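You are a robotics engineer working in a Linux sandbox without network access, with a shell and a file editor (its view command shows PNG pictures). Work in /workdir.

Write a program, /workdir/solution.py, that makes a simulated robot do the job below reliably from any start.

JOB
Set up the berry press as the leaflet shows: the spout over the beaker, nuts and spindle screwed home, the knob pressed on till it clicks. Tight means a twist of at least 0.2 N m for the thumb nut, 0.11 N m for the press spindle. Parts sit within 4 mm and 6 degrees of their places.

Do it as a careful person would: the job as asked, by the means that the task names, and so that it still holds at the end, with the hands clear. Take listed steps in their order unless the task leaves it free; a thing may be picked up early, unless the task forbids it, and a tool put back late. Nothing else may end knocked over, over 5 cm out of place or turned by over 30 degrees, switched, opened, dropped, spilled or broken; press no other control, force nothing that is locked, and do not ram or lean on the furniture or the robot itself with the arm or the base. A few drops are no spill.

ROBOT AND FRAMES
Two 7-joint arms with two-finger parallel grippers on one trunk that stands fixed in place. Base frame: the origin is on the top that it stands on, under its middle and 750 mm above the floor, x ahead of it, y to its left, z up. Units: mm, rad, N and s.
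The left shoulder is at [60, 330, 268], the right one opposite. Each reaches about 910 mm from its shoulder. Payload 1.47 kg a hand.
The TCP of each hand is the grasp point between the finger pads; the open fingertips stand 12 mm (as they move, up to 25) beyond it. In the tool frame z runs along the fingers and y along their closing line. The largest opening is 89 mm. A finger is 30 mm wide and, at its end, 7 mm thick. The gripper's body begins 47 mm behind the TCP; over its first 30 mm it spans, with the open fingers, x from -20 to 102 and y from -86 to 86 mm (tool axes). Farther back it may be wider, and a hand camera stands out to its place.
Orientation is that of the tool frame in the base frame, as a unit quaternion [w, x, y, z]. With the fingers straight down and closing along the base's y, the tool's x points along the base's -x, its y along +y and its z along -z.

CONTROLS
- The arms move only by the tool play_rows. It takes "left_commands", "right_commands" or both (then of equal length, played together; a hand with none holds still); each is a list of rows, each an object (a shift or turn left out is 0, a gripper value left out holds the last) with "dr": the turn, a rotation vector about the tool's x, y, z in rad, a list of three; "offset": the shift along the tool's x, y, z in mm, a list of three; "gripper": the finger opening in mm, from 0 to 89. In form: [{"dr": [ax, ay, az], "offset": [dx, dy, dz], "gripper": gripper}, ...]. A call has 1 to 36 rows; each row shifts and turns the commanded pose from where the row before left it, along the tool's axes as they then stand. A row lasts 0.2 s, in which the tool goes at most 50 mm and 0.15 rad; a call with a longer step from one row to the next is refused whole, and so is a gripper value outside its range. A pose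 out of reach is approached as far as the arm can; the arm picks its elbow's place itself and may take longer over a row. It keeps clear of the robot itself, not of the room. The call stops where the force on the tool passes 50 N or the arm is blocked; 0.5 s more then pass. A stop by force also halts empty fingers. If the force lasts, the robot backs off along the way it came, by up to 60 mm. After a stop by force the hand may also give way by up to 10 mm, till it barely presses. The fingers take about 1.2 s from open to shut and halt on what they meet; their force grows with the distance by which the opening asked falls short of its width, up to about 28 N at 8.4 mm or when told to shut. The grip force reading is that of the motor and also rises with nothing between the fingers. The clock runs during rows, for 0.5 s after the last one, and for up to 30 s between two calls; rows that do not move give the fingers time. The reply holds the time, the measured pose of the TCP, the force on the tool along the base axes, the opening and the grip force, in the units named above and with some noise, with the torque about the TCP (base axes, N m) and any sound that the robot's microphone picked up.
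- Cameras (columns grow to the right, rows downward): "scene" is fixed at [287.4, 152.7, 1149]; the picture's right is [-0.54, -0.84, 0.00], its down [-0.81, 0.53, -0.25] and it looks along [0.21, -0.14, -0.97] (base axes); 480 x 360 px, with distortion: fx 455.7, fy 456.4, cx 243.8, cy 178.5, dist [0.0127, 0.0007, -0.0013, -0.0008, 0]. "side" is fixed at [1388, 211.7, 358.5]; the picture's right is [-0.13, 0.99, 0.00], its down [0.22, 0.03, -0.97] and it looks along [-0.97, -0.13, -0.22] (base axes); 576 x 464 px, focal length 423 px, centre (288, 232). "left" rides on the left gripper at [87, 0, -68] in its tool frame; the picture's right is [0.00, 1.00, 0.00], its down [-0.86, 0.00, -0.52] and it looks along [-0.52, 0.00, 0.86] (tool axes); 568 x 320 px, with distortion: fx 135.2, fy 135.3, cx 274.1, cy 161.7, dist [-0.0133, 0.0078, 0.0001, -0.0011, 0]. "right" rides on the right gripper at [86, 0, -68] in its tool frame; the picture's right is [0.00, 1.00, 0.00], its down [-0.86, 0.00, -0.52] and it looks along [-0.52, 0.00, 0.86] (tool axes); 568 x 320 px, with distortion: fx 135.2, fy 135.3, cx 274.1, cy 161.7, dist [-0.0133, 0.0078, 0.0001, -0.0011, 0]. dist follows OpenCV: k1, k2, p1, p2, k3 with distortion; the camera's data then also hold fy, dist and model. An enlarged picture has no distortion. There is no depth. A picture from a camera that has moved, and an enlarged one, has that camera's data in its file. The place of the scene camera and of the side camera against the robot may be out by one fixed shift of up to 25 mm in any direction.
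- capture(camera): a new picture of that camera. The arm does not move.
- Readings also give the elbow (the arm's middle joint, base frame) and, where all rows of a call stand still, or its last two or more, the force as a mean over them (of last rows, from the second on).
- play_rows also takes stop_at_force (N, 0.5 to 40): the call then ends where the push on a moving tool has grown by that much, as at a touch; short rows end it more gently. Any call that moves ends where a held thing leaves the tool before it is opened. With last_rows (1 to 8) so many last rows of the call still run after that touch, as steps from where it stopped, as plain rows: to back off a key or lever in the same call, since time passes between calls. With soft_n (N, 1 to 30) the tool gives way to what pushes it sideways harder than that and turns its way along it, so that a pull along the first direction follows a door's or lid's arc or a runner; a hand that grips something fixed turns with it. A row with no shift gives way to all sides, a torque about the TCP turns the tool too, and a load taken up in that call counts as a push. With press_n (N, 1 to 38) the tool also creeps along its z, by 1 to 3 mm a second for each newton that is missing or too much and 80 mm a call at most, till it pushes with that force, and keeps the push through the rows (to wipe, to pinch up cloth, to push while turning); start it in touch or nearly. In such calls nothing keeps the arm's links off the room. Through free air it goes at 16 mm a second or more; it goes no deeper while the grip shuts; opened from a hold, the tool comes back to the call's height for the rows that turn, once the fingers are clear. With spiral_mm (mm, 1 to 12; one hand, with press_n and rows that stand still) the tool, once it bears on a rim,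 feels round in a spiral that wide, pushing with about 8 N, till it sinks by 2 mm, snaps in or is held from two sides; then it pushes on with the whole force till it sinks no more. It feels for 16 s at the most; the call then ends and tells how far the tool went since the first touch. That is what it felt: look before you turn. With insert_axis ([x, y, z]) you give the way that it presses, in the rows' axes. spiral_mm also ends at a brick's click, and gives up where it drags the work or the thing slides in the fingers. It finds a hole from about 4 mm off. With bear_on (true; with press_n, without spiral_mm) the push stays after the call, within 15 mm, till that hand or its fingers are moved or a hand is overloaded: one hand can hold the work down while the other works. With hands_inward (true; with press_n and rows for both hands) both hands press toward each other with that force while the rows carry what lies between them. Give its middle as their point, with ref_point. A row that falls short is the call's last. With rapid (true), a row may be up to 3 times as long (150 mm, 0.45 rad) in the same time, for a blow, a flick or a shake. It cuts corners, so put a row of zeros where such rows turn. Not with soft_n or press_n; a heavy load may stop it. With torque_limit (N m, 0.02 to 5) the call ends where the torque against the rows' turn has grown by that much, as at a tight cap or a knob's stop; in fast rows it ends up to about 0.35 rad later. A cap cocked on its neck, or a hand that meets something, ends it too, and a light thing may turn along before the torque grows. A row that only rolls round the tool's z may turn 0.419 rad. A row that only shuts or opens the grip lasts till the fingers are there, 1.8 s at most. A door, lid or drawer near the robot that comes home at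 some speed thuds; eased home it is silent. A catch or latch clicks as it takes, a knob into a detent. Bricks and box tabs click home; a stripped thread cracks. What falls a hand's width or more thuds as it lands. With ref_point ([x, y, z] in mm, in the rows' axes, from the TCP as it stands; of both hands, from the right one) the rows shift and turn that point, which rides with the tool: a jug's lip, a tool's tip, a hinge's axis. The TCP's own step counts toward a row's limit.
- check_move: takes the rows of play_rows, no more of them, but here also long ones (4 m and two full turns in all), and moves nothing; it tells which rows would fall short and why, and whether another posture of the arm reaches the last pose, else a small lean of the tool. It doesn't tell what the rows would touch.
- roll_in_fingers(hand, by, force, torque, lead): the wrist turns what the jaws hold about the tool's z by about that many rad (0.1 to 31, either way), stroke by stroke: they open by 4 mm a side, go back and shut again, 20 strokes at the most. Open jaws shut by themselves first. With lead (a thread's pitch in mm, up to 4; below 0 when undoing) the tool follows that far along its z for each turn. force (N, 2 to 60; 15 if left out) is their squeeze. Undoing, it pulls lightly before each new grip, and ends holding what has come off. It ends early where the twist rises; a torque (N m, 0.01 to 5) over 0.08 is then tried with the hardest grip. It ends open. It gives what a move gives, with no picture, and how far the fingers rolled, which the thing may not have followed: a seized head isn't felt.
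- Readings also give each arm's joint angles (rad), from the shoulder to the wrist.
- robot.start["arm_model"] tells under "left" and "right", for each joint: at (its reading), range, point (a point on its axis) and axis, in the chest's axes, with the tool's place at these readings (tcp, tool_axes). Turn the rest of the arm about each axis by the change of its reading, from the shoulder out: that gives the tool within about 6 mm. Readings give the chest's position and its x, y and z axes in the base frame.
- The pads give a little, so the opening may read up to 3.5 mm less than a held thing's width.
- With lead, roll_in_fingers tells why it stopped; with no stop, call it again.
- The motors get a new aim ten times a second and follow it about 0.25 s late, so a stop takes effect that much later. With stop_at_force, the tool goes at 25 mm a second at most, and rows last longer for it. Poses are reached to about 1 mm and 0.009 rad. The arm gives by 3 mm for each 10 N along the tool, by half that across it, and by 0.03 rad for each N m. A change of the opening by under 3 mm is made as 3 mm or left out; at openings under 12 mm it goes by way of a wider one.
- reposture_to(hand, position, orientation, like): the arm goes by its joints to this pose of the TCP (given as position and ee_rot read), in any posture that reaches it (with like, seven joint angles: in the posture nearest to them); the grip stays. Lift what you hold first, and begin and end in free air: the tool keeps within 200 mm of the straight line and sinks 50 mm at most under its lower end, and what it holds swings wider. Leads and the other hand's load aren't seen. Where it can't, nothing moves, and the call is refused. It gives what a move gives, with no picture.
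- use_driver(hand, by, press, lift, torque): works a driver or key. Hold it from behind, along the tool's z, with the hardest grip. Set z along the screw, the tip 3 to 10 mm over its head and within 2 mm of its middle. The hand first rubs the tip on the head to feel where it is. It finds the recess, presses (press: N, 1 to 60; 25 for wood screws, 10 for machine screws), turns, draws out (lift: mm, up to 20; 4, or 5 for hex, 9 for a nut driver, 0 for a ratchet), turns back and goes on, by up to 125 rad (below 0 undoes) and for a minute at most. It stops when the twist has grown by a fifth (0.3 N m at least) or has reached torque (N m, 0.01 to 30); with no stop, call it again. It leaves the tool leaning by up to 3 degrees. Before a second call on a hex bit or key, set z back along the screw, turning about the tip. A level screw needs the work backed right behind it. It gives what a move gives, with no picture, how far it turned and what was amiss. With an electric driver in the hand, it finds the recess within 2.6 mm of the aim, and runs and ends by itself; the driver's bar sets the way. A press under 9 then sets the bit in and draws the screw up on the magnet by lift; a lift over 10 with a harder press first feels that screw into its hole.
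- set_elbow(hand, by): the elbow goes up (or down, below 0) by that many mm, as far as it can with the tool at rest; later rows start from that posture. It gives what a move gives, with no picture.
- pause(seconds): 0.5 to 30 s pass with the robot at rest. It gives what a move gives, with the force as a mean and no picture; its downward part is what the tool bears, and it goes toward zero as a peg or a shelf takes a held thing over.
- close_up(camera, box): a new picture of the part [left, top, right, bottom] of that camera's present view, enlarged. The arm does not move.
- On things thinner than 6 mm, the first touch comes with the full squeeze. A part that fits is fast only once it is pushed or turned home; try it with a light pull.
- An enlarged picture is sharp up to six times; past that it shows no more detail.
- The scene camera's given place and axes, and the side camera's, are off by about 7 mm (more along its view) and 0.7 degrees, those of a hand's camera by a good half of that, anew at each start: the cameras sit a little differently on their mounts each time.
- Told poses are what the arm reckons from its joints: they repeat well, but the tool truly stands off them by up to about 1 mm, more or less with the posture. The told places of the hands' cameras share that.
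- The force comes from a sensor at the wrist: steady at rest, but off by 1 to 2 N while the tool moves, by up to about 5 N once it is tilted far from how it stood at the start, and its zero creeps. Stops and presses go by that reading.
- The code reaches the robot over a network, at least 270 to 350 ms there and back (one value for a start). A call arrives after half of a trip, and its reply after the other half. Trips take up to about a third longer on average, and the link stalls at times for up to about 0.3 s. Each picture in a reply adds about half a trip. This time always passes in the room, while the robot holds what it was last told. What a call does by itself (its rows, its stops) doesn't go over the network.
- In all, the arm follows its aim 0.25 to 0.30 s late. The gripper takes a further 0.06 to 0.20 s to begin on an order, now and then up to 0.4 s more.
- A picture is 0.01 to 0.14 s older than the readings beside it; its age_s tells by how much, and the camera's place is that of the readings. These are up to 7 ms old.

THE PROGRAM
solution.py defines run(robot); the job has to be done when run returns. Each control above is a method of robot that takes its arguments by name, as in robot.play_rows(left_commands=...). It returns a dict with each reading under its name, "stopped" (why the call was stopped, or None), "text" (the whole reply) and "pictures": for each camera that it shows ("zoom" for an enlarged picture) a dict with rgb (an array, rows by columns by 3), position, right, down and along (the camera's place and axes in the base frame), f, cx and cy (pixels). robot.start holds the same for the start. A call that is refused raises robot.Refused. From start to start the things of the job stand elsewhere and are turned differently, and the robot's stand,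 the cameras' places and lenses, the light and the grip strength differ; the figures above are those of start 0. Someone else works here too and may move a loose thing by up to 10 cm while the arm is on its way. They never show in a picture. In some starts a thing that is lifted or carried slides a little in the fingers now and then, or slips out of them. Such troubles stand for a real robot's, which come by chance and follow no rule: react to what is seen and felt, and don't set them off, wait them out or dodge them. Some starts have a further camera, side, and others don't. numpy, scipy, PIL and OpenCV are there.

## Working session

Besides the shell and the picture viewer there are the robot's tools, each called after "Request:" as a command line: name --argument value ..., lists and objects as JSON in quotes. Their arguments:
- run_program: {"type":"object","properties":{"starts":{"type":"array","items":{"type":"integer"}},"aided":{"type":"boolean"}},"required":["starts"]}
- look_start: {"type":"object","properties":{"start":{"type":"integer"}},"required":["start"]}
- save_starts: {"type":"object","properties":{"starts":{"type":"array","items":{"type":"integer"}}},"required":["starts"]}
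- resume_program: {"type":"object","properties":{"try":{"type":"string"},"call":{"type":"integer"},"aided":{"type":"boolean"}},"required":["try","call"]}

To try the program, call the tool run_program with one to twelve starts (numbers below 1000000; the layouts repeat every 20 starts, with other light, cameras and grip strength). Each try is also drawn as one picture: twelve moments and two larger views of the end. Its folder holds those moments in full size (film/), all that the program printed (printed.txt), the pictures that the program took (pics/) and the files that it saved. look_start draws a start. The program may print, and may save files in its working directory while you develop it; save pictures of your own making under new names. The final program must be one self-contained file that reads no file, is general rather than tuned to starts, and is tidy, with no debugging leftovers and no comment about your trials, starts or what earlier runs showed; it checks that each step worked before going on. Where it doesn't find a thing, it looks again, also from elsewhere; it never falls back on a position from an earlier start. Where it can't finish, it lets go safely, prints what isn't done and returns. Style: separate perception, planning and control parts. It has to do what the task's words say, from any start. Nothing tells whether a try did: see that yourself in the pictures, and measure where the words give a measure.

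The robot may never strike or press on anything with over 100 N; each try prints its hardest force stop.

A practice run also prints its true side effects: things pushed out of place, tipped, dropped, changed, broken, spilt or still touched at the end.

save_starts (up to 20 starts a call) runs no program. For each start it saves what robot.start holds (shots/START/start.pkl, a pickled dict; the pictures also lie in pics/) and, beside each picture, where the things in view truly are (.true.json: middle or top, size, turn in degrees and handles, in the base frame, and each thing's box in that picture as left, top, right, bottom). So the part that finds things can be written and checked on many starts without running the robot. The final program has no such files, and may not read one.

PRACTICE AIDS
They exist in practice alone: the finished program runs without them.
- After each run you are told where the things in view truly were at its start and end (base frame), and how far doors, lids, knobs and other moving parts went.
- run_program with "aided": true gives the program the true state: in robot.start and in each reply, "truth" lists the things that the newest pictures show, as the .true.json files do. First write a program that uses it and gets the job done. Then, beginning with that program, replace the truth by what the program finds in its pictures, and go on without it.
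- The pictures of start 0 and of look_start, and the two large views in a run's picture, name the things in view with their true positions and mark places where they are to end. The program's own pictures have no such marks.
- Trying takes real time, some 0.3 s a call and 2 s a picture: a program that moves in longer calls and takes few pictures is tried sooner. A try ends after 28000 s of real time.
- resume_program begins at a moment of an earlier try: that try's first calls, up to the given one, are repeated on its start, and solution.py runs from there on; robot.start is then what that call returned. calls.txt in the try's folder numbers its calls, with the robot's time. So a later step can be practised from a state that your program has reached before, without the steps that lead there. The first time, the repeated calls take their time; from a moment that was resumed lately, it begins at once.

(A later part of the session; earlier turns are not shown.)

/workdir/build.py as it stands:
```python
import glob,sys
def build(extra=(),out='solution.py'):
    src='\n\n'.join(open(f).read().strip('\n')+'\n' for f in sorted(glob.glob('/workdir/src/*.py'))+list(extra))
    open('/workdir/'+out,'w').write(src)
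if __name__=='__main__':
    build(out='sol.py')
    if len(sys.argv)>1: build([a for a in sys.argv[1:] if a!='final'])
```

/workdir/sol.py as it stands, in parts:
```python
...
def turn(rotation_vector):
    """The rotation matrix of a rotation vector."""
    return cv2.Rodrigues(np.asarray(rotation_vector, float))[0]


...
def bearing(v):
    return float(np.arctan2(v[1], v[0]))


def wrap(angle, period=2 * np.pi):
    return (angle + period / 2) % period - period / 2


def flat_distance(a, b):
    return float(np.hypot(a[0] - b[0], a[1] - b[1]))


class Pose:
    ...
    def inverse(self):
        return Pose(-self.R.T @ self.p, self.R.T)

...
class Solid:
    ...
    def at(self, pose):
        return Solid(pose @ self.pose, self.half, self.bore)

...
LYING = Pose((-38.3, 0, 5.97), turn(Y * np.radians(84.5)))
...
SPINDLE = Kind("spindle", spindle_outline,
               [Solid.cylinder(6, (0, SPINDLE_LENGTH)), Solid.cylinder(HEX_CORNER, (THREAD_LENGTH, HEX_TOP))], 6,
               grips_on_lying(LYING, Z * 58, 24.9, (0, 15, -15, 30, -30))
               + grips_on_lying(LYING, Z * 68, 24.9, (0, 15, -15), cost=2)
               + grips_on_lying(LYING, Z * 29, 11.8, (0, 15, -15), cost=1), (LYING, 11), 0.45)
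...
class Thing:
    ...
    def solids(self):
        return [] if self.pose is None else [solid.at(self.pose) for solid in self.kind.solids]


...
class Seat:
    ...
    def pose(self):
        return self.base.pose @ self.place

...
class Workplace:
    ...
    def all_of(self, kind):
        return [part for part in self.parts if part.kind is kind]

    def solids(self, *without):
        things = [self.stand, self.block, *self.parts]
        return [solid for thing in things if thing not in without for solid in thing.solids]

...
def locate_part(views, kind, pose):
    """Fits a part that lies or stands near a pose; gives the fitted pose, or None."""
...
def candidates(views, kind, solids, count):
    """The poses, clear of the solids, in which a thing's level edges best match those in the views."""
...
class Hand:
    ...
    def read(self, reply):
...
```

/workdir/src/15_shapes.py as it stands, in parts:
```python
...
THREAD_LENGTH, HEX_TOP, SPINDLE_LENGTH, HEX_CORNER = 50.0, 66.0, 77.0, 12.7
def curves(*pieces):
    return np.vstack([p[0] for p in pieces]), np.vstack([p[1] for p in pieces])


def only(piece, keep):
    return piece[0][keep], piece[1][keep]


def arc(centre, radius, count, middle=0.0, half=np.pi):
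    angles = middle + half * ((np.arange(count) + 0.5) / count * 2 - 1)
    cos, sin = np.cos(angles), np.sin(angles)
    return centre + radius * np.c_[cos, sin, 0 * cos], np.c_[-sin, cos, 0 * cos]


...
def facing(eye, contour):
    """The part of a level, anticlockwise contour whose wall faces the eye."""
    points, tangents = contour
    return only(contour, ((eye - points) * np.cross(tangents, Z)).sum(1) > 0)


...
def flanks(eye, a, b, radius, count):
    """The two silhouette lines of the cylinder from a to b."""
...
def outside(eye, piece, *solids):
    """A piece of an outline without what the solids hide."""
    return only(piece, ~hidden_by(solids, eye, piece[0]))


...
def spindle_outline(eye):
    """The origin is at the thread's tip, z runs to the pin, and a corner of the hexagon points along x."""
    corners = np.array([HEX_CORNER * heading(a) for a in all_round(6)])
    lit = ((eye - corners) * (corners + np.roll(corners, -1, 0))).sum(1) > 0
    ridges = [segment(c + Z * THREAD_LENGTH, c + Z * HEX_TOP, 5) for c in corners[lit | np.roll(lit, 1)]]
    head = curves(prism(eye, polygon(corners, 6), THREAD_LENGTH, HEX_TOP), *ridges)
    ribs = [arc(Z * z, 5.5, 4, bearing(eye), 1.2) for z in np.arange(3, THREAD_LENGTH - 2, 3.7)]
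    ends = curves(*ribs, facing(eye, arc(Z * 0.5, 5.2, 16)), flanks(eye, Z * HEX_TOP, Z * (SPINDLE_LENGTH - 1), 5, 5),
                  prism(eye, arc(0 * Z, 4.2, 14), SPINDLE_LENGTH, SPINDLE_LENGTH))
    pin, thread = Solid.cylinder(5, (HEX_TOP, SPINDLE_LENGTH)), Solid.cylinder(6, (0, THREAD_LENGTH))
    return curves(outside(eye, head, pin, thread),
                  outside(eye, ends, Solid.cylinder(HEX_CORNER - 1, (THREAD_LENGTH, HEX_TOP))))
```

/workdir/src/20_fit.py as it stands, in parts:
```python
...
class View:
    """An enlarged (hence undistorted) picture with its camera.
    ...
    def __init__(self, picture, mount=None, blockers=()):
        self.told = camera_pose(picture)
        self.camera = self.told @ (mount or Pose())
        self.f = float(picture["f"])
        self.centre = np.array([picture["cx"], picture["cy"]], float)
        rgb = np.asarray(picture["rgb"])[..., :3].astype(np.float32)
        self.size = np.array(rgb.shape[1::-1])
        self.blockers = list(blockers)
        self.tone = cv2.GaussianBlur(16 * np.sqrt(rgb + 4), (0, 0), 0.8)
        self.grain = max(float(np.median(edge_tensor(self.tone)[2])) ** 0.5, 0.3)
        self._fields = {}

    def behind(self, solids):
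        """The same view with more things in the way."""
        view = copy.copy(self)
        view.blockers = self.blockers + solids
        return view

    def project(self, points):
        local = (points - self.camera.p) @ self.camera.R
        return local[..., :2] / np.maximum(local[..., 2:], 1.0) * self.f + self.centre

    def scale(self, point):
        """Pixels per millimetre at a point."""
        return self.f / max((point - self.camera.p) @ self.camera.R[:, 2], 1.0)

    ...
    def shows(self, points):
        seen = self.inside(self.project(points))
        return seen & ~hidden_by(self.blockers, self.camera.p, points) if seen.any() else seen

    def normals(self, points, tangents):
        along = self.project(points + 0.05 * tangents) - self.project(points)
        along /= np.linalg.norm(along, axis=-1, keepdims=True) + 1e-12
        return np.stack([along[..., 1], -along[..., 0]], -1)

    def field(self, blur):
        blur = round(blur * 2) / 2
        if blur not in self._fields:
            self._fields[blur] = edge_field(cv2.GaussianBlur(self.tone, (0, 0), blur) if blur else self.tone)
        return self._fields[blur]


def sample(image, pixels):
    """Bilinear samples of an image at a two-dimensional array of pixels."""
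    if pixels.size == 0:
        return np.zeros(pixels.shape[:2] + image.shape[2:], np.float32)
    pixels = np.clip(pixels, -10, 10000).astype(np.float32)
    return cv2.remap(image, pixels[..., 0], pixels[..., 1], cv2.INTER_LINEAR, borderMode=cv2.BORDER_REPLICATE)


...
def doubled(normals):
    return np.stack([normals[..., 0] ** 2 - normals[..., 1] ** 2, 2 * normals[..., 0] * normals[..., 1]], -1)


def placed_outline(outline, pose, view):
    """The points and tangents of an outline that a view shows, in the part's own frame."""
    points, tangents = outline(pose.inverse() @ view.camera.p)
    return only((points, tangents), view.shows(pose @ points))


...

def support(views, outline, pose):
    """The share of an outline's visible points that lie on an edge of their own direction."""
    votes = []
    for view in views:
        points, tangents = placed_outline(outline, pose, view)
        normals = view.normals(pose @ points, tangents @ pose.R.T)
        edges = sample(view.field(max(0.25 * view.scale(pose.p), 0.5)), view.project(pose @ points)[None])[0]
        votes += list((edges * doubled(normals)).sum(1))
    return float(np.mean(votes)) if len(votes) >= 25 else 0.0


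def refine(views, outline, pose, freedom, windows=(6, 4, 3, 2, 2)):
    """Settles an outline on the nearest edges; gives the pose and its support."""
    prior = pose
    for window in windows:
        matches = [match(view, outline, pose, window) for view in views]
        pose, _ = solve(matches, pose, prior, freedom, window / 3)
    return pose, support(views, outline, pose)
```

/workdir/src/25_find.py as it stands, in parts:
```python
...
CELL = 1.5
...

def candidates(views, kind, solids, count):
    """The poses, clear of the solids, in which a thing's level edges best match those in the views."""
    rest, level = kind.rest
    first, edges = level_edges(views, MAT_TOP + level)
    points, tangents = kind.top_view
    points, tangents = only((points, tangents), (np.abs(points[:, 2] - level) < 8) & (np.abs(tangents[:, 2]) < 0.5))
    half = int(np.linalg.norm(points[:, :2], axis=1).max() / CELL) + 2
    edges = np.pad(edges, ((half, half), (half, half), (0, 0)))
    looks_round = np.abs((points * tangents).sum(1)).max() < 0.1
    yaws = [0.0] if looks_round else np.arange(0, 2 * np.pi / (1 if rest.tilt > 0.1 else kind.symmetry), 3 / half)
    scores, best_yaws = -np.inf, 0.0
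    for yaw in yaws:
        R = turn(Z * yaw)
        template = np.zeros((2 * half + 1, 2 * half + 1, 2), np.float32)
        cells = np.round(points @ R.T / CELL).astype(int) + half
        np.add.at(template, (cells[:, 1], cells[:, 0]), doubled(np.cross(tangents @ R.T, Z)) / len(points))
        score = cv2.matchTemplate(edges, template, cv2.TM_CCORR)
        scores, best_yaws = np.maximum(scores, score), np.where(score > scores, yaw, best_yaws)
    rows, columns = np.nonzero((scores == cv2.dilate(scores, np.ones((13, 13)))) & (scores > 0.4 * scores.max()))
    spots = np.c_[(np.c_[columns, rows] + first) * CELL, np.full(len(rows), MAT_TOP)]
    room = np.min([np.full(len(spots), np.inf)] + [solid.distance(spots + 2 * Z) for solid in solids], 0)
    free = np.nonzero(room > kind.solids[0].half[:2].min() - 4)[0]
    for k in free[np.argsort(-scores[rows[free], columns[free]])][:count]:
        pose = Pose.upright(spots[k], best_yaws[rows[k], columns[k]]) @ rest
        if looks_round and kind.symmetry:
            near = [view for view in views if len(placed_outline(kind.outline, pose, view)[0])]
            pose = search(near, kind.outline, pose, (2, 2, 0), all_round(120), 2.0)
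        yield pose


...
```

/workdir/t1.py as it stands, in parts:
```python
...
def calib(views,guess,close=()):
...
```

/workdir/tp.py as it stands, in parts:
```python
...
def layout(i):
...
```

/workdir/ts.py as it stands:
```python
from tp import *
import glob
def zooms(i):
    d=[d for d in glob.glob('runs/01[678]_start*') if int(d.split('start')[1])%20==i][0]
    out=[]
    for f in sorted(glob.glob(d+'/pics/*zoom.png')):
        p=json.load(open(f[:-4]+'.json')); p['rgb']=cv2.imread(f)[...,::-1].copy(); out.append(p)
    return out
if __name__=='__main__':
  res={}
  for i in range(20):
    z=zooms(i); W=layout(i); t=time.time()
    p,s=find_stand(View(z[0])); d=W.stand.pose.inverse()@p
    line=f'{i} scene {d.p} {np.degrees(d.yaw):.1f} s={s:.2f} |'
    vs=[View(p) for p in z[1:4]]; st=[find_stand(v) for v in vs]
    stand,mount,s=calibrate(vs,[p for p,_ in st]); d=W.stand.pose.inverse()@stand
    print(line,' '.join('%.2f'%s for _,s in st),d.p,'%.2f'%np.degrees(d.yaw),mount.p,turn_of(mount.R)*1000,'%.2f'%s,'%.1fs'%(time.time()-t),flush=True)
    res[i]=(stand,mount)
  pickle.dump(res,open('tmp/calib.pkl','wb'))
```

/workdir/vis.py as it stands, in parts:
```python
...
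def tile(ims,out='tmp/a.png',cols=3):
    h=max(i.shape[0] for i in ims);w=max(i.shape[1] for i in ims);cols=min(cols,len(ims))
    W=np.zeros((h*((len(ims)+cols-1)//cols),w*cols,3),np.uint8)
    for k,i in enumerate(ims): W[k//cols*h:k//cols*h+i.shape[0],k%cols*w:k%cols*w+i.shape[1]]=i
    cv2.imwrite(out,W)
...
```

View /workdir/tmp/a.png

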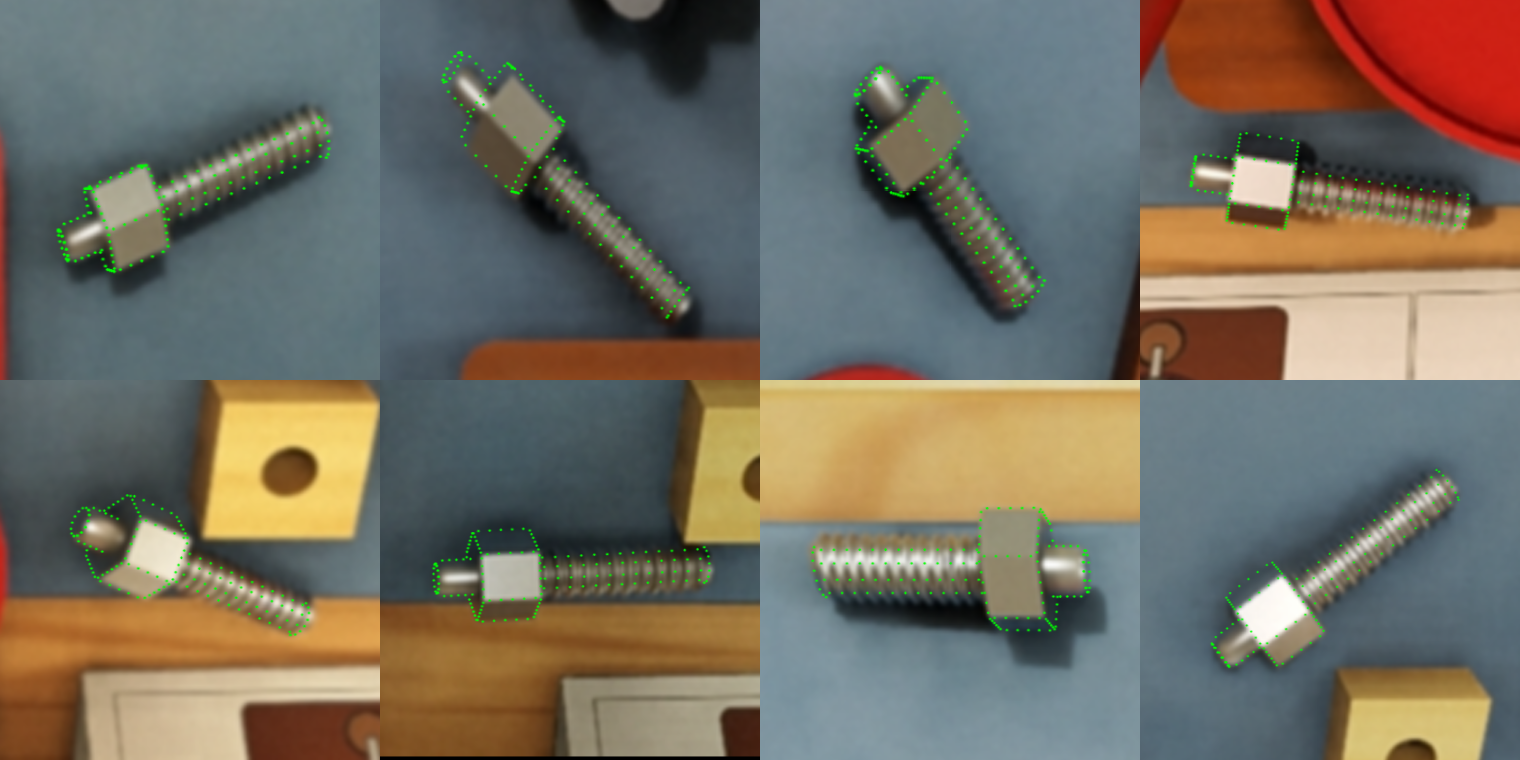

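```bash
cd /workdir && python3 - <<'E'
s=open('src/15_shapes.py').read()
s=s.replace('''    ribs = [arc(Z * z, 5.5, 4, bearing(eye), 1.2) for z in np.arange(3, THREAD_LENGTH - 2, 3.7)]
    ends = curves(*ribs, facing(eye, arc(Z * 0.5, 5.2, 16)), flanks(eye, Z * HEX_TOP, Z * (SPINDLE_LENGTH - 1), 5, 5),
''','''    ends = curves(flanks(eye, Z * 1, Z * THREAD_LENGTH, 5.5, 22), facing(eye, arc(Z * 0.5, 5.2, 12)),
                  flanks(eye, Z * HEX_TOP, Z * (SPINDLE_LENGTH - 1), 5, 5),
''')
open('src/15_shapes.py','w').write(s)
s=open('src/20_fit.py').read()
s=s.replace('''    points, tangents = outline(pose.inverse() @ view.camera.p)
    return only((points, tangents), view.shows(pose @ points))
''','''    eye = pose.inverse() @ view.camera.p
    points, tangents = outline(eye)
    end_on = np.abs(((points - eye) * tangents).sum(1)) > 0.9 * np.linalg.norm(points - eye, axis=1)
    return only((points, tangents), view.shows(pose @ points) & ~end_on)
''')
s=s.replace('''        self.tone = cv2.GaussianBlur(16 * np.sqrt(rgb + 4), (0, 0), 0.8)
        self.grain''','''        self.smooth(16 * np.sqrt(rgb + 4), 0.8)

    def smooth(self, tone, blur):
        self.tone = cv2.GaussianBlur(tone, (0, 0), blur)
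        self.grain''')
s=s.replace('''    def behind(self, solids):''','''    def blurred(self, blur):
        view = copy.copy(self)
        view.smooth(self.tone, blur)
        return view

    def behind(self, solids):''')
open('src/20_fit.py','w').write(s)
E
python3 build.py; cat > tg.py <<'E'
from ts import *
C=pickle.load(open('tmp/calib.pkl','rb')); kind=SPINDLE
for i in map(int,sys.argv[1:]):
    z=zooms(i); T=layout(i); stand,mount=C[i]; sp=T.all_of(kind)[0]
    vs=[View(p,mount).behind(T.solids(sp)) for p in z[4:]]; line=f'{i}'
    cs=list(candidates(vs,kind,T.solids(sp),6))
    for b in (0,.5,.9):
        views=[v.blurred(b*v.scale(v.camera.p+v.camera.R[:,2]*380)) if b else v for v in vs]; good=[];bad=[0]
        for rank,c in enumerate(cs):
            p,s=locate_part(views,kind,c); e=sp.pose; d=flat_distance(e@(Z*58),p@(Z*58))
            yaw=np.degrees(wrap((p@kind.rest[0].inverse()).yaw-(e@kind.rest[0].inverse()).yaw))
            if d<5 and abs(yaw)<8: good.append((rank,s,d,yaw,p))
            else: bad.append(s)
        line+=f' | '+' '.join(f'#{r} {s:.2f} {d:.1f}/{y:.1f}' for r,s,d,y,_ in good)+f' x{max(bad):.2f}'
    print(line,flush=True)
E
export OMP_NUM_THREADS=1 OPENBLAS_NUM_THREADS=1; (python3 tg.py 0 1 2 3 4 5 6 7 8 9 > tmp/o1.txt &  python3 tg.py 10 11 12 13 14 15 16 17 18 19 > tmp/o2.txt; wait; cat tmp/o1.txt tmp/o2.txt)
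```

```text
0 | #2 0.45 1.6/-0.8 x0.31 | #2 0.46 1.6/-0.9 x0.33 | #2 0.38 1.7/-0.6 x0.33
1 | #3 0.54 1.6/-1.7 x0.34 | #3 0.53 1.6/-1.8 x0.34 | #3 0.51 1.7/-2.0 x0.35
2 | #2 0.53 0.9/-1.9 x0.31 | #2 0.54 0.9/-1.9 x0.31 | #2 0.58 0.9/-1.9 x0.31
3 | #2 0.49 1.6/1.3 x0.33 | #2 0.49 1.5/1.4 x0.33 | #2 0.50 1.5/1.5 x0.32
4 | #2 0.45 0.8/-1.3 x0.33 | #2 0.47 0.8/-1.3 x0.33 | #2 0.49 0.7/-1.3 x0.35
5 | #0 0.48 1.7/-6.2 x0.24 | #0 0.52 1.8/-6.2 x0.24 | #0 0.51 4.2/-0.9 x0.24
6 | #1 0.63 0.8/-1.7 x0.34 | #1 0.61 0.8/1.9 x0.34 | #1 0.63 1.0/-1.1 x0.34
7 | #5 0.58 0.8/-0.5 x0.34 | #5 0.58 0.7/-0.3 x0.34 | #5 0.56 0.7/-0.4 x0.34
8 | #0 0.56 1.5/2.8 x0.27 | #0 0.56 1.5/2.8 x0.27 | #0 0.57 1.5/2.2 x0.28
9 |  x0.40 |  x0.42 |  x0.45
10 | #0 0.49 1.7/-2.1 x0.40 | #0 0.48 2.2/-0.5 x0.40 | #0 0.49 2.1/-0.6 x0.40
11 | #0 0.52 1.5/4.3 x0.28 | #0 0.55 1.5/4.4 x0.27 | #0 0.57 1.7/1.1 x0.26
12 |  x0.31 |  x0.33 |  x0.33
13 | #0 0.54 1.1/-1.6 x0.25 | #0 0.59 1.0/-1.6 x0.25 | #0 0.60 1.1/-1.7 x0.35
14 | #1 0.49 1.0/-2.5 x0.24 | #1 0.50 0.9/-2.7 x0.24 | #1 0.50 0.8/-2.9 x0.25
15 | #4 0.54 1.0/-3.5 x0.31 | #4 0.55 1.0/-3.6 x0.31 | #4 0.54 0.9/-3.9 x0.30
16 | #0 0.55 0.8/-2.6 x0.26 | #0 0.59 0.9/-2.7 x0.30 | #0 0.60 1.0/-3.5 x0.34
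17 | #3 0.46 0.8/2.5 x0.25 | #3 0.52 0.7/3.0 x0.25 | #3 0.47 0.7/5.3 x0.26
18 | #0 0.64 1.0/-1.2 x0.28 | #0 0.65 1.1/-1.2 x0.26 | #0 0.66 1.1/-1.0 x0.27
19 | #0 0.58 0.4/-3.4 x0.26 | #0 0.59 0.4/-3.4 x0.26 | #0 0.62 0.4/-3.4 x0.25
```

```bash
cd /workdir && python3 - <<'E'
s=open('src/20_fit.py').read()
a=s.index('def support(');b=s.index('def refine(')
s=s[:a]+'''def runs_crosswise(directions):
    """Which of some doubled directions run across the one that prevails among them."""
    return directions @ directions.sum(0) < 0


def support(views, outline, pose):
    """The share of an outline's visible points that lie on an edge of their own direction.

    The lengthwise and the crosswise points count apart, and the weaker share is given, so
    that a long straight edge doesn't pass for a thing.
    """
    votes, crosswise = [], []
    for view in views:
        points, tangents = placed_outline(outline, pose, view)
        directions = doubled(view.normals(pose @ points, tangents @ pose.R.T))
        edges = sample(view.field(max(0.25 * view.scale(pose.p), 0.5)), view.project(pose @ points)[None])[0]
        votes += list((edges * directions).sum(1))
        crosswise += list(runs_crosswise(directions))
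    groups = [np.compress(np.equal(crosswise, way), votes) for way in (False, True)]
    return min(float(group.sum()) / max(len(group), 12) for group in groups)


'''+s[b:]
open('src/20_fit.py','w').write(s)
s=open('src/25_find.py').read()
a=s.index('    scores, best_yaws = -np.inf, 0.0');b=s.index('        scores, best_yaws = np.maximum')
s=s[:a]+'''    crosswise = runs_crosswise(doubled(tangents))
    scores, best_yaws = -np.inf, 0.0
    for yaw in yaws:
        R = turn(Z * yaw)
        along, across = (cv2.matchTemplate(edges, template(points[group] @ R.T, tangents[group] @ R.T, half),
                                           cv2.TM_CCORR) for group in (~crosswise, crosswise))
        score = np.minimum(along, across) + 0.25 * (along + across)
'''+s[b:]
s=s.replace('''def candidates(''','''def template(points, tangents, half):
    cells = np.round(points / CELL).astype(int) + half
    image = np.zeros((2 * half + 1, 2 * half + 1, 2), np.float32)
    np.add.at(image, (cells[:, 1], cells[:, 0]), doubled(np.cross(tangents, Z)) / len(points))
    return image


def candidates(''')
open('src/25_find.py','w').write(s)
E
python3 build.py; sed -i 's/for b in (0,.5,.9)/for b in (0,.6)/' tg.py
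export OMP_NUM_THREADS=1 OPENBLAS_NUM_THREADS=1; (python3 tg.py 0 1 2 3 4 5 6 7 8 9 > tmp/o1.txt &  python3 tg.py 10 11 12 13 14 15 16 17 18 19 > tmp/o2.txt; wait; cat tmp/o1.txt tmp/o2.txt)
```

```text
0 |  x0.28 |  x0.31
1 |  x0.38 |  x0.36
2 |  x0.37 |  x0.44
3 |  x0.30 |  x0.33
4 |  x0.38 |  x0.41
5 | #0 0.29 1.7/-6.2 x0.28 | #0 0.30 1.7/-6.3 x0.31
6 |  x0.27 |  x0.23
7 | #4 0.54 0.8/-0.5 x0.35 | #4 0.55 0.7/-0.2 x0.34
8 |  x0.29 |  x0.29
9 |  x0.27 |  x0.26
10 |  x0.25 |  x0.22
11 | #0 0.47 1.5/4.3 x0.31 | #0 0.46 1.4/4.3 x0.31
12 |  x0.49 |  x0.50
13 | #0 0.51 1.1/-1.6 x0.23 | #0 0.60 1.0/-1.6 x0.23
14 |  x0.31 |  x0.31
15 |  x0.33 |  x0.29
16 | #0 0.51 0.8/-2.6 x0.26 | #0 0.47 0.9/-3.2 x0.23
17 | #0 0.32 0.7/2.4 x0.29 | #0 0.25 0.4/5.0 x0.26
18 | #0 0.56 1.0/-1.2 x0.23 | #0 0.56 1.1/-1.1 x0.26
19 | #0 0.45 0.4/-3.4 x0.26 | #0 0.45 0.4/-3.4 x0.28
```

```bash
cd /workdir && python3 - <<'E'
s=open('src/20_fit.py').read()
a=s.index('def runs_crosswise(');b=s.index('def refine(')
s=s[:a]+'''def support(views, outline, pose):
    """The share of an outline's visible points that lie on an edge of their own direction."""
    votes = []
    for view in views:
        points, tangents = placed_outline(outline, pose, view)
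        normals = view.normals(pose @ points, tangents @ pose.R.T)
        edges = sample(view.field(max(0.25 * view.scale(pose.p), 0.5)), view.project(pose @ points)[None])[0]
        votes += list((edges * doubled(normals)).sum(1))
    return float(np.mean(votes)) if len(votes) >= 25 else 0.0


'''+s[b:]
open('src/20_fit.py','w').write(s)
s=open('src/25_find.py').read()
s=s.replace("    crosswise = runs_crosswise(doubled(tangents))\n","")
a=s.index('        along, across = (');b=s.index('        scores, best_yaws = np.maximum')
s=s[:a]+'''        score = cv2.matchTemplate(edges, template(points @ R.T, tangents @ R.T, half), cv2.TM_CCORR)
'''+s[b:]
open('src/25_find.py','w').write(s)
E
python3 build.py; cat > th.py <<'E'
from ts import *
import sol
C=pickle.load(open('tmp/calib.pkl','rb')); kind=SPINDLE
ims=[]
for i in range(20):
    z=zooms(i); T=layout(i); stand,mount=C[i]; sp=T.all_of(kind)[0]
    vs=[View(p,mount) for p in z[4:]]
    f=sp.pose@LYING.inverse()
    v=max(vs,key=lambda v:len(placed_outline(kind.outline,sp.pose,v)[0]))
    xs,ys=np.meshgrid(np.arange(-55,55,.33),np.arange(30,-30,-.33)); P=f@np.dstack([xs,ys,0*xs+11])
    p=z[4+vs.index(v)]['rgb']
    a=sample(p.astype(np.float32),v.project(P))[...,::-1].astype(np.uint8)
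    ims.append(a)
tile(ims,cols=4)
E
python3 th.py
```

```text
(no output)
```

View /workdir/tmp/a.png

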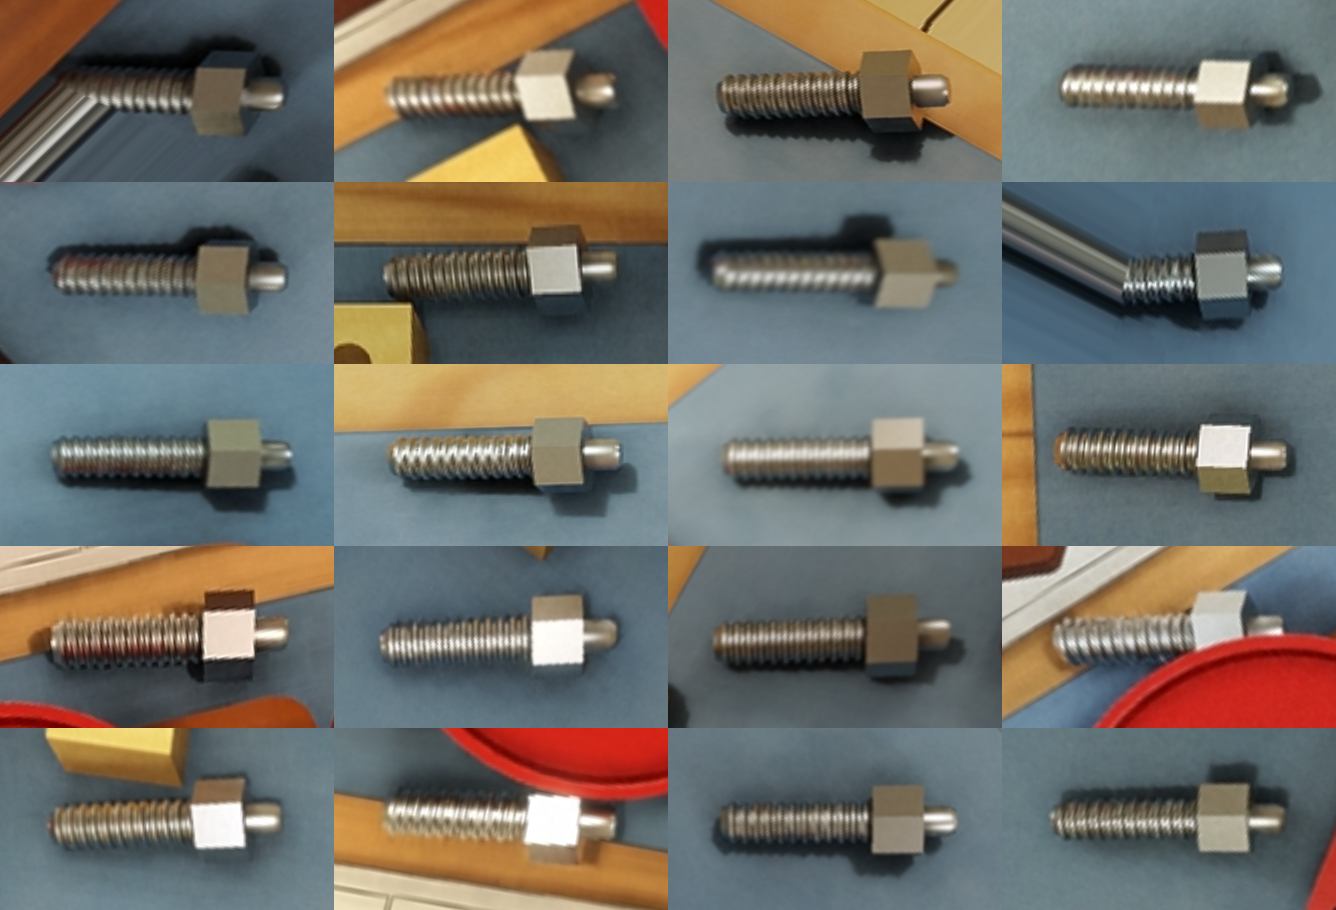

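```bash
cd /workdir && python3 - <<'E'
s=open('src/15_shapes.py').read()
s=s.replace('''    ends = curves(flanks(eye, Z * 1, Z * THREAD_LENGTH, 5.5, 22), facing(eye, arc(Z * 0.5, 5.2, 12)),
                  flanks(eye, Z * HEX_TOP, Z * (SPINDLE_LENGTH - 1), 5, 5),
''','''    shading = [flanks(eye, Z * 2, Z * (THREAD_LENGTH - 2), radius, 12) for radius in (2.0, 5.3)]
    ends = curves(*shading, facing(eye, arc(Z * 0.5, 5.2, 12)), flanks(eye, Z * HEX_TOP, Z * (SPINDLE_LENGTH - 1), 5, 5),
''').replace('''    return curves(outside(eye, head, pin, thread),
''','''    return curves(outside(eye, head, pin, thread),
''')
open('src/15_shapes.py','w').write(s)
E
python3 build.py; sed -i 's/for b in (0,.6)/for b in (0,.6,1.)/; s/T.solids(sp),6)/T.solids(sp),12)/' tg.py
export OMP_NUM_THREADS=1 OPENBLAS_NUM_THREADS=1; (python3 tg.py 0 1 2 3 4 5 6 7 8 9 > tmp/o1.txt &  python3 tg.py 10 11 12 13 14 15 16 17 18 19 > tmp/o2.txt; wait; cat tmp/o1.txt tmp/o2.txt)
```

```text
0 | #0 0.45 1.3/-0.5 x0.33 | #0 0.47 1.3/-0.5 x0.37 | #0 0.49 1.4/-0.5 x0.40
1 | #0 0.53 1.4/1.4 x0.35 | #0 0.56 1.4/1.3 x0.34 | #0 0.54 1.3/0.9 x0.34
2 | #0 0.51 0.8/1.3 x0.28 | #0 0.53 0.8/1.0 x0.34 | #0 0.56 0.9/0.8 x0.32
3 | #0 0.49 1.7/0.8 x0.32 | #0 0.54 1.8/-1.6 x0.33 | #0 0.56 1.8/-2.5 x0.33
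4 | #0 0.47 0.8/-1.2 x0.34 | #0 0.51 0.7/-0.9 x0.35 | #0 0.55 0.6/-0.7 x0.35
5 | #0 0.45 0.6/-0.1 x0.29 | #0 0.48 0.6/-0.2 x0.28 | #0 0.50 0.6/-0.3 x0.28
6 | #0 0.62 0.8/2.0 x0.31 | #0 0.63 0.8/2.0 x0.33 | #0 0.63 0.8/1.9 x0.34
7 | #2 0.50 0.8/-0.7 x0.38 | #2 0.54 0.8/-0.1 x0.38 | #2 0.55 0.8/0.0 x0.38
8 | #0 0.60 1.4/-1.7 x0.39 | #0 0.60 1.4/-1.7 x0.41 | #0 0.60 1.4/-1.9 x0.43
9 | #0 0.40 2.3/6.1 x0.28 | #0 0.43 2.5/5.9 x0.30 | #0 0.52 1.4/-1.6 x0.29
10 | #0 0.53 1.7/-2.0 x0.37 | #0 0.53 1.7/-2.2 x0.38 | #0 0.52 1.8/-2.4 x0.39
11 | #0 0.57 1.6/0.9 x0.25 | #0 0.61 1.6/0.8 x0.25 | #0 0.62 1.8/0.4 x0.26
12 |  x0.37 |  x0.38 |  x0.39
13 | #0 0.51 1.2/0.3 x0.29 | #0 0.59 1.2/0.5 x0.30 | #0 0.63 1.2/0.6 x0.30
14 | #0 0.49 0.8/2.7 x0.27 | #0 0.50 0.9/2.8 x0.27 | #0 0.52 0.9/3.0 x0.26
15 | #6 0.49 0.7/0.4 x0.41 | #6 0.52 0.7/0.0 x0.43 | #6 0.50 0.7/-0.2 x0.44
16 | #0 0.47 1.2/-0.1 x0.31 | #0 0.52 1.2/0.0 x0.32 | #0 0.57 1.4/-0.2 x0.34
17 | #0 0.51 1.0/0.2 x0.38 | #0 0.51 0.8/0.5 x0.40 | #0 0.50 0.8/0.7 x0.38
18 | #0 0.63 1.0/-1.5 x0.33 | #0 0.66 1.0/-1.5 x0.34 | #0 0.70 1.1/-1.2 x0.35
19 | #0 0.56 0.4/-3.2 x0.25 | #0 0.59 0.4/-3.2 x0.26 | #0 0.62 0.3/-3.3 x0.29
```

```bash
cd /workdir && ls && wc -l src/*.py && cat build.py && cat src/00_head.py src/10_geometry.py
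```

```text
__pycache__
build.py
dv.py
lab.py
m1.py
m2.py
m3.py
m4.py
mont.py
pics
runs
shots
sol.py
solution.py
src
start0
t1.py
t2.py
t3.py
t4.py
t5.py
t6.py
t7.py
tf.py
tg.py
th.py
tmp
to.py
tp.py
tp2.py
ts.py
vis.py
x_gather.py
   13 src/00_head.py
  159 src/10_geometry.py
  164 src/15_shapes.py
  195 src/17_things.py
  207 src/20_fit.py
  158 src/25_find.py
  195 src/30_plan.py
  109 src/40_control.py
 1200 total
import glob,sys
def build(extra=(),out='solution.py'):
    src='\n\n'.join(open(f).read().strip('\n')+'\n' for f in sorted(glob.glob('/workdir/src/*.py'))+list(extra))
    open('/workdir/'+out,'w').write(src)
if __name__=='__main__':
    build(out='sol.py')
    if len(sys.argv)>1: build([a for a in sys.argv[1:] if a!='final'])
"""Sets up the berry press as its leaflet shows.

Order of work: beaker, juice pan, basket, pressing plate, cross beam, two thumb nuts,
spindle, star knob.  The file has five parts: geometry, perception, planning, control
and the job itself.  Units are mm, rad, N and s, in the robot's base frame.
"""
import copy
from dataclasses import dataclass, field, replace
from typing import Callable

import cv2
import numpy as np
from scipy.spatial.transform import Rotation
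# ======================================================================================
# Geometry
# ======================================================================================

X, Y, Z = np.eye(3)


def vec(x, y, z):
    return np.array([x, y, z], float)


def unit(v):
    return v / np.linalg.norm(v)


def turn(rotation_vector):
    """The rotation matrix of a rotation vector."""
    return cv2.Rodrigues(np.asarray(rotation_vector, float))[0]


def turn_of(matrix):
    """The rotation vector of a rotation matrix."""
    return Rotation.from_matrix(matrix).as_rotvec()


def heading(angle):
    return vec(np.cos(angle), np.sin(angle), 0)


def bearing(v):
    return float(np.arctan2(v[1], v[0]))


def wrap(angle, period=2 * np.pi):
    return (angle + period / 2) % period - period / 2


def flat_distance(a, b):
    return float(np.hypot(a[0] - b[0], a[1] - b[1]))


class Pose:
    """A rigid placement: a position p and a rotation matrix R."""

    def __init__(self, p=(0, 0, 0), R=None):
        self.p = np.array(p, float)
        self.R = np.eye(3) if R is None else np.array(R, float)

    @staticmethod
    def upright(p, yaw=0.0):
        return Pose(p, turn(Z * yaw))

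    def __matmul__(self, other):
        if isinstance(other, Pose):
            return Pose(self.R @ other.p + self.p, self.R @ other.R)
        return np.asarray(other, float) @ self.R.T + self.p

    def inverse(self):
        return Pose(-self.R.T @ self.p, self.R.T)

    def shifted(self, by):
        return Pose(self.p + by, self.R)

    def at_height(self, z):
        return Pose(vec(self.p[0], self.p[1], z), self.R)

    def nudged(self, twist):
        """Shifted along and turned about its own axes."""
        return self @ Pose(twist[:3], turn(twist[3:]))

    def toward(self, other, share):
        spin = turn(turn_of(self.R.T @ other.R) * share)
        return Pose(self.p + share * (other.p - self.p), self.R @ spin)

    def gap(self, other):
        """The distance and the angle to another pose."""
        return np.linalg.norm(other.p - self.p), np.linalg.norm(turn_of(self.R.T @ other.R))

    def turned(self, angle):
        """Turned about its own z."""
        return Pose(self.p, self.R @ turn(Z * angle))

    @property
    def yaw(self):
        return bearing(self.R[:, 0])

    @property
    def tilt(self):
        return float(np.arccos(np.clip(self.R[2, 2], -1, 1)))


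class Solid:
    """A box, or a cylinder along its own z with an optional bore, for clearance and for hiding."""

    def __init__(self, pose, half, bore=None):
        self.pose, self.half, self.bore = pose, np.array(half, float), bore

    @staticmethod
    def box(xs, ys, zs):
        bounds = np.sort(np.array([xs, ys, zs], float), axis=1)
        return Solid(Pose(bounds.mean(1)), np.diff(bounds, axis=1)[:, 0] / 2)

    @staticmethod
    def cylinder(radius, zs, x=0.0, y=0.0, bore=-np.inf):
        return Solid(Pose((x, y, np.mean(zs))), (radius, radius, (zs[1] - zs[0]) / 2), bore)

    def at(self, pose):
        return Solid(pose @ self.pose, self.half, self.bore)

    def distance(self, points):
        local = np.abs((points - self.pose.p) @ self.pose.R)
        excess = local - self.half
        if self.bore is not None:
            radius = np.hypot(local[:, 0], local[:, 1])
            excess = np.c_[np.maximum(radius - self.half[0], self.bore - radius), excess[:, 2]]
        return np.linalg.norm(np.maximum(excess, 0), axis=1) + np.minimum(excess.max(1), 0)

    def gap(self, spheres):
        """The smallest gap to spheres, given as rows of x, y, z and radius."""
        return float((self.distance(spheres[:, :3]) - spheres[:, 3]).min())

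    def hides(self, eye, points):
        """Which of the points lie behind this solid as seen from the eye."""
        start = (eye - self.pose.p) @ self.pose.R
        ray = (points - eye) @ self.pose.R + 1e-9
        low, high = (-self.half - start) / ray, (self.half - start) / ray
        enter = np.maximum(np.minimum(low, high).max(-1), 0)
        leave = np.minimum(np.maximum(low, high).min(-1), 0.99)
        if self.bore is None:
            return enter < leave
        square = (ray[:, :2] ** 2).sum(1)
        middle = -(ray[:, :2] @ start[:2]) / square
        miss = start[:2] @ start[:2] - square * middle ** 2
        outer, inner = (np.sqrt(np.maximum(r ** 2 - miss, 0) / square) for r in (self.half[0], max(self.bore, 0)))
        enter, leave = np.maximum(enter, middle - outer), np.minimum(leave, middle + outer)
        return (enter < leave) & ((enter < middle - inner) | (leave > middle + inner))


def hidden_by(solids, eye, points):
    hidden = np.zeros(len(points), bool)
    for solid in solids:
        hidden |= solid.hides(eye, points)
    return hidden


def spheres_at(pose, spheres):
    return np.c_[pose @ spheres[:, :3], spheres[:, 3]]


def looking_down(azimuth, lean=0.0):
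    """The tool's rotation with the fingers down and the camera toward the azimuth.

    A positive lean turns the fingers toward the camera's side, about their closing line.
    """
    return turn(Z * azimuth) @ np.diag([1.0, -1.0, -1.0]) @ turn(Y * lean)


def all_round(count):
    return np.arange(count) * 2 * np.pi / count
```

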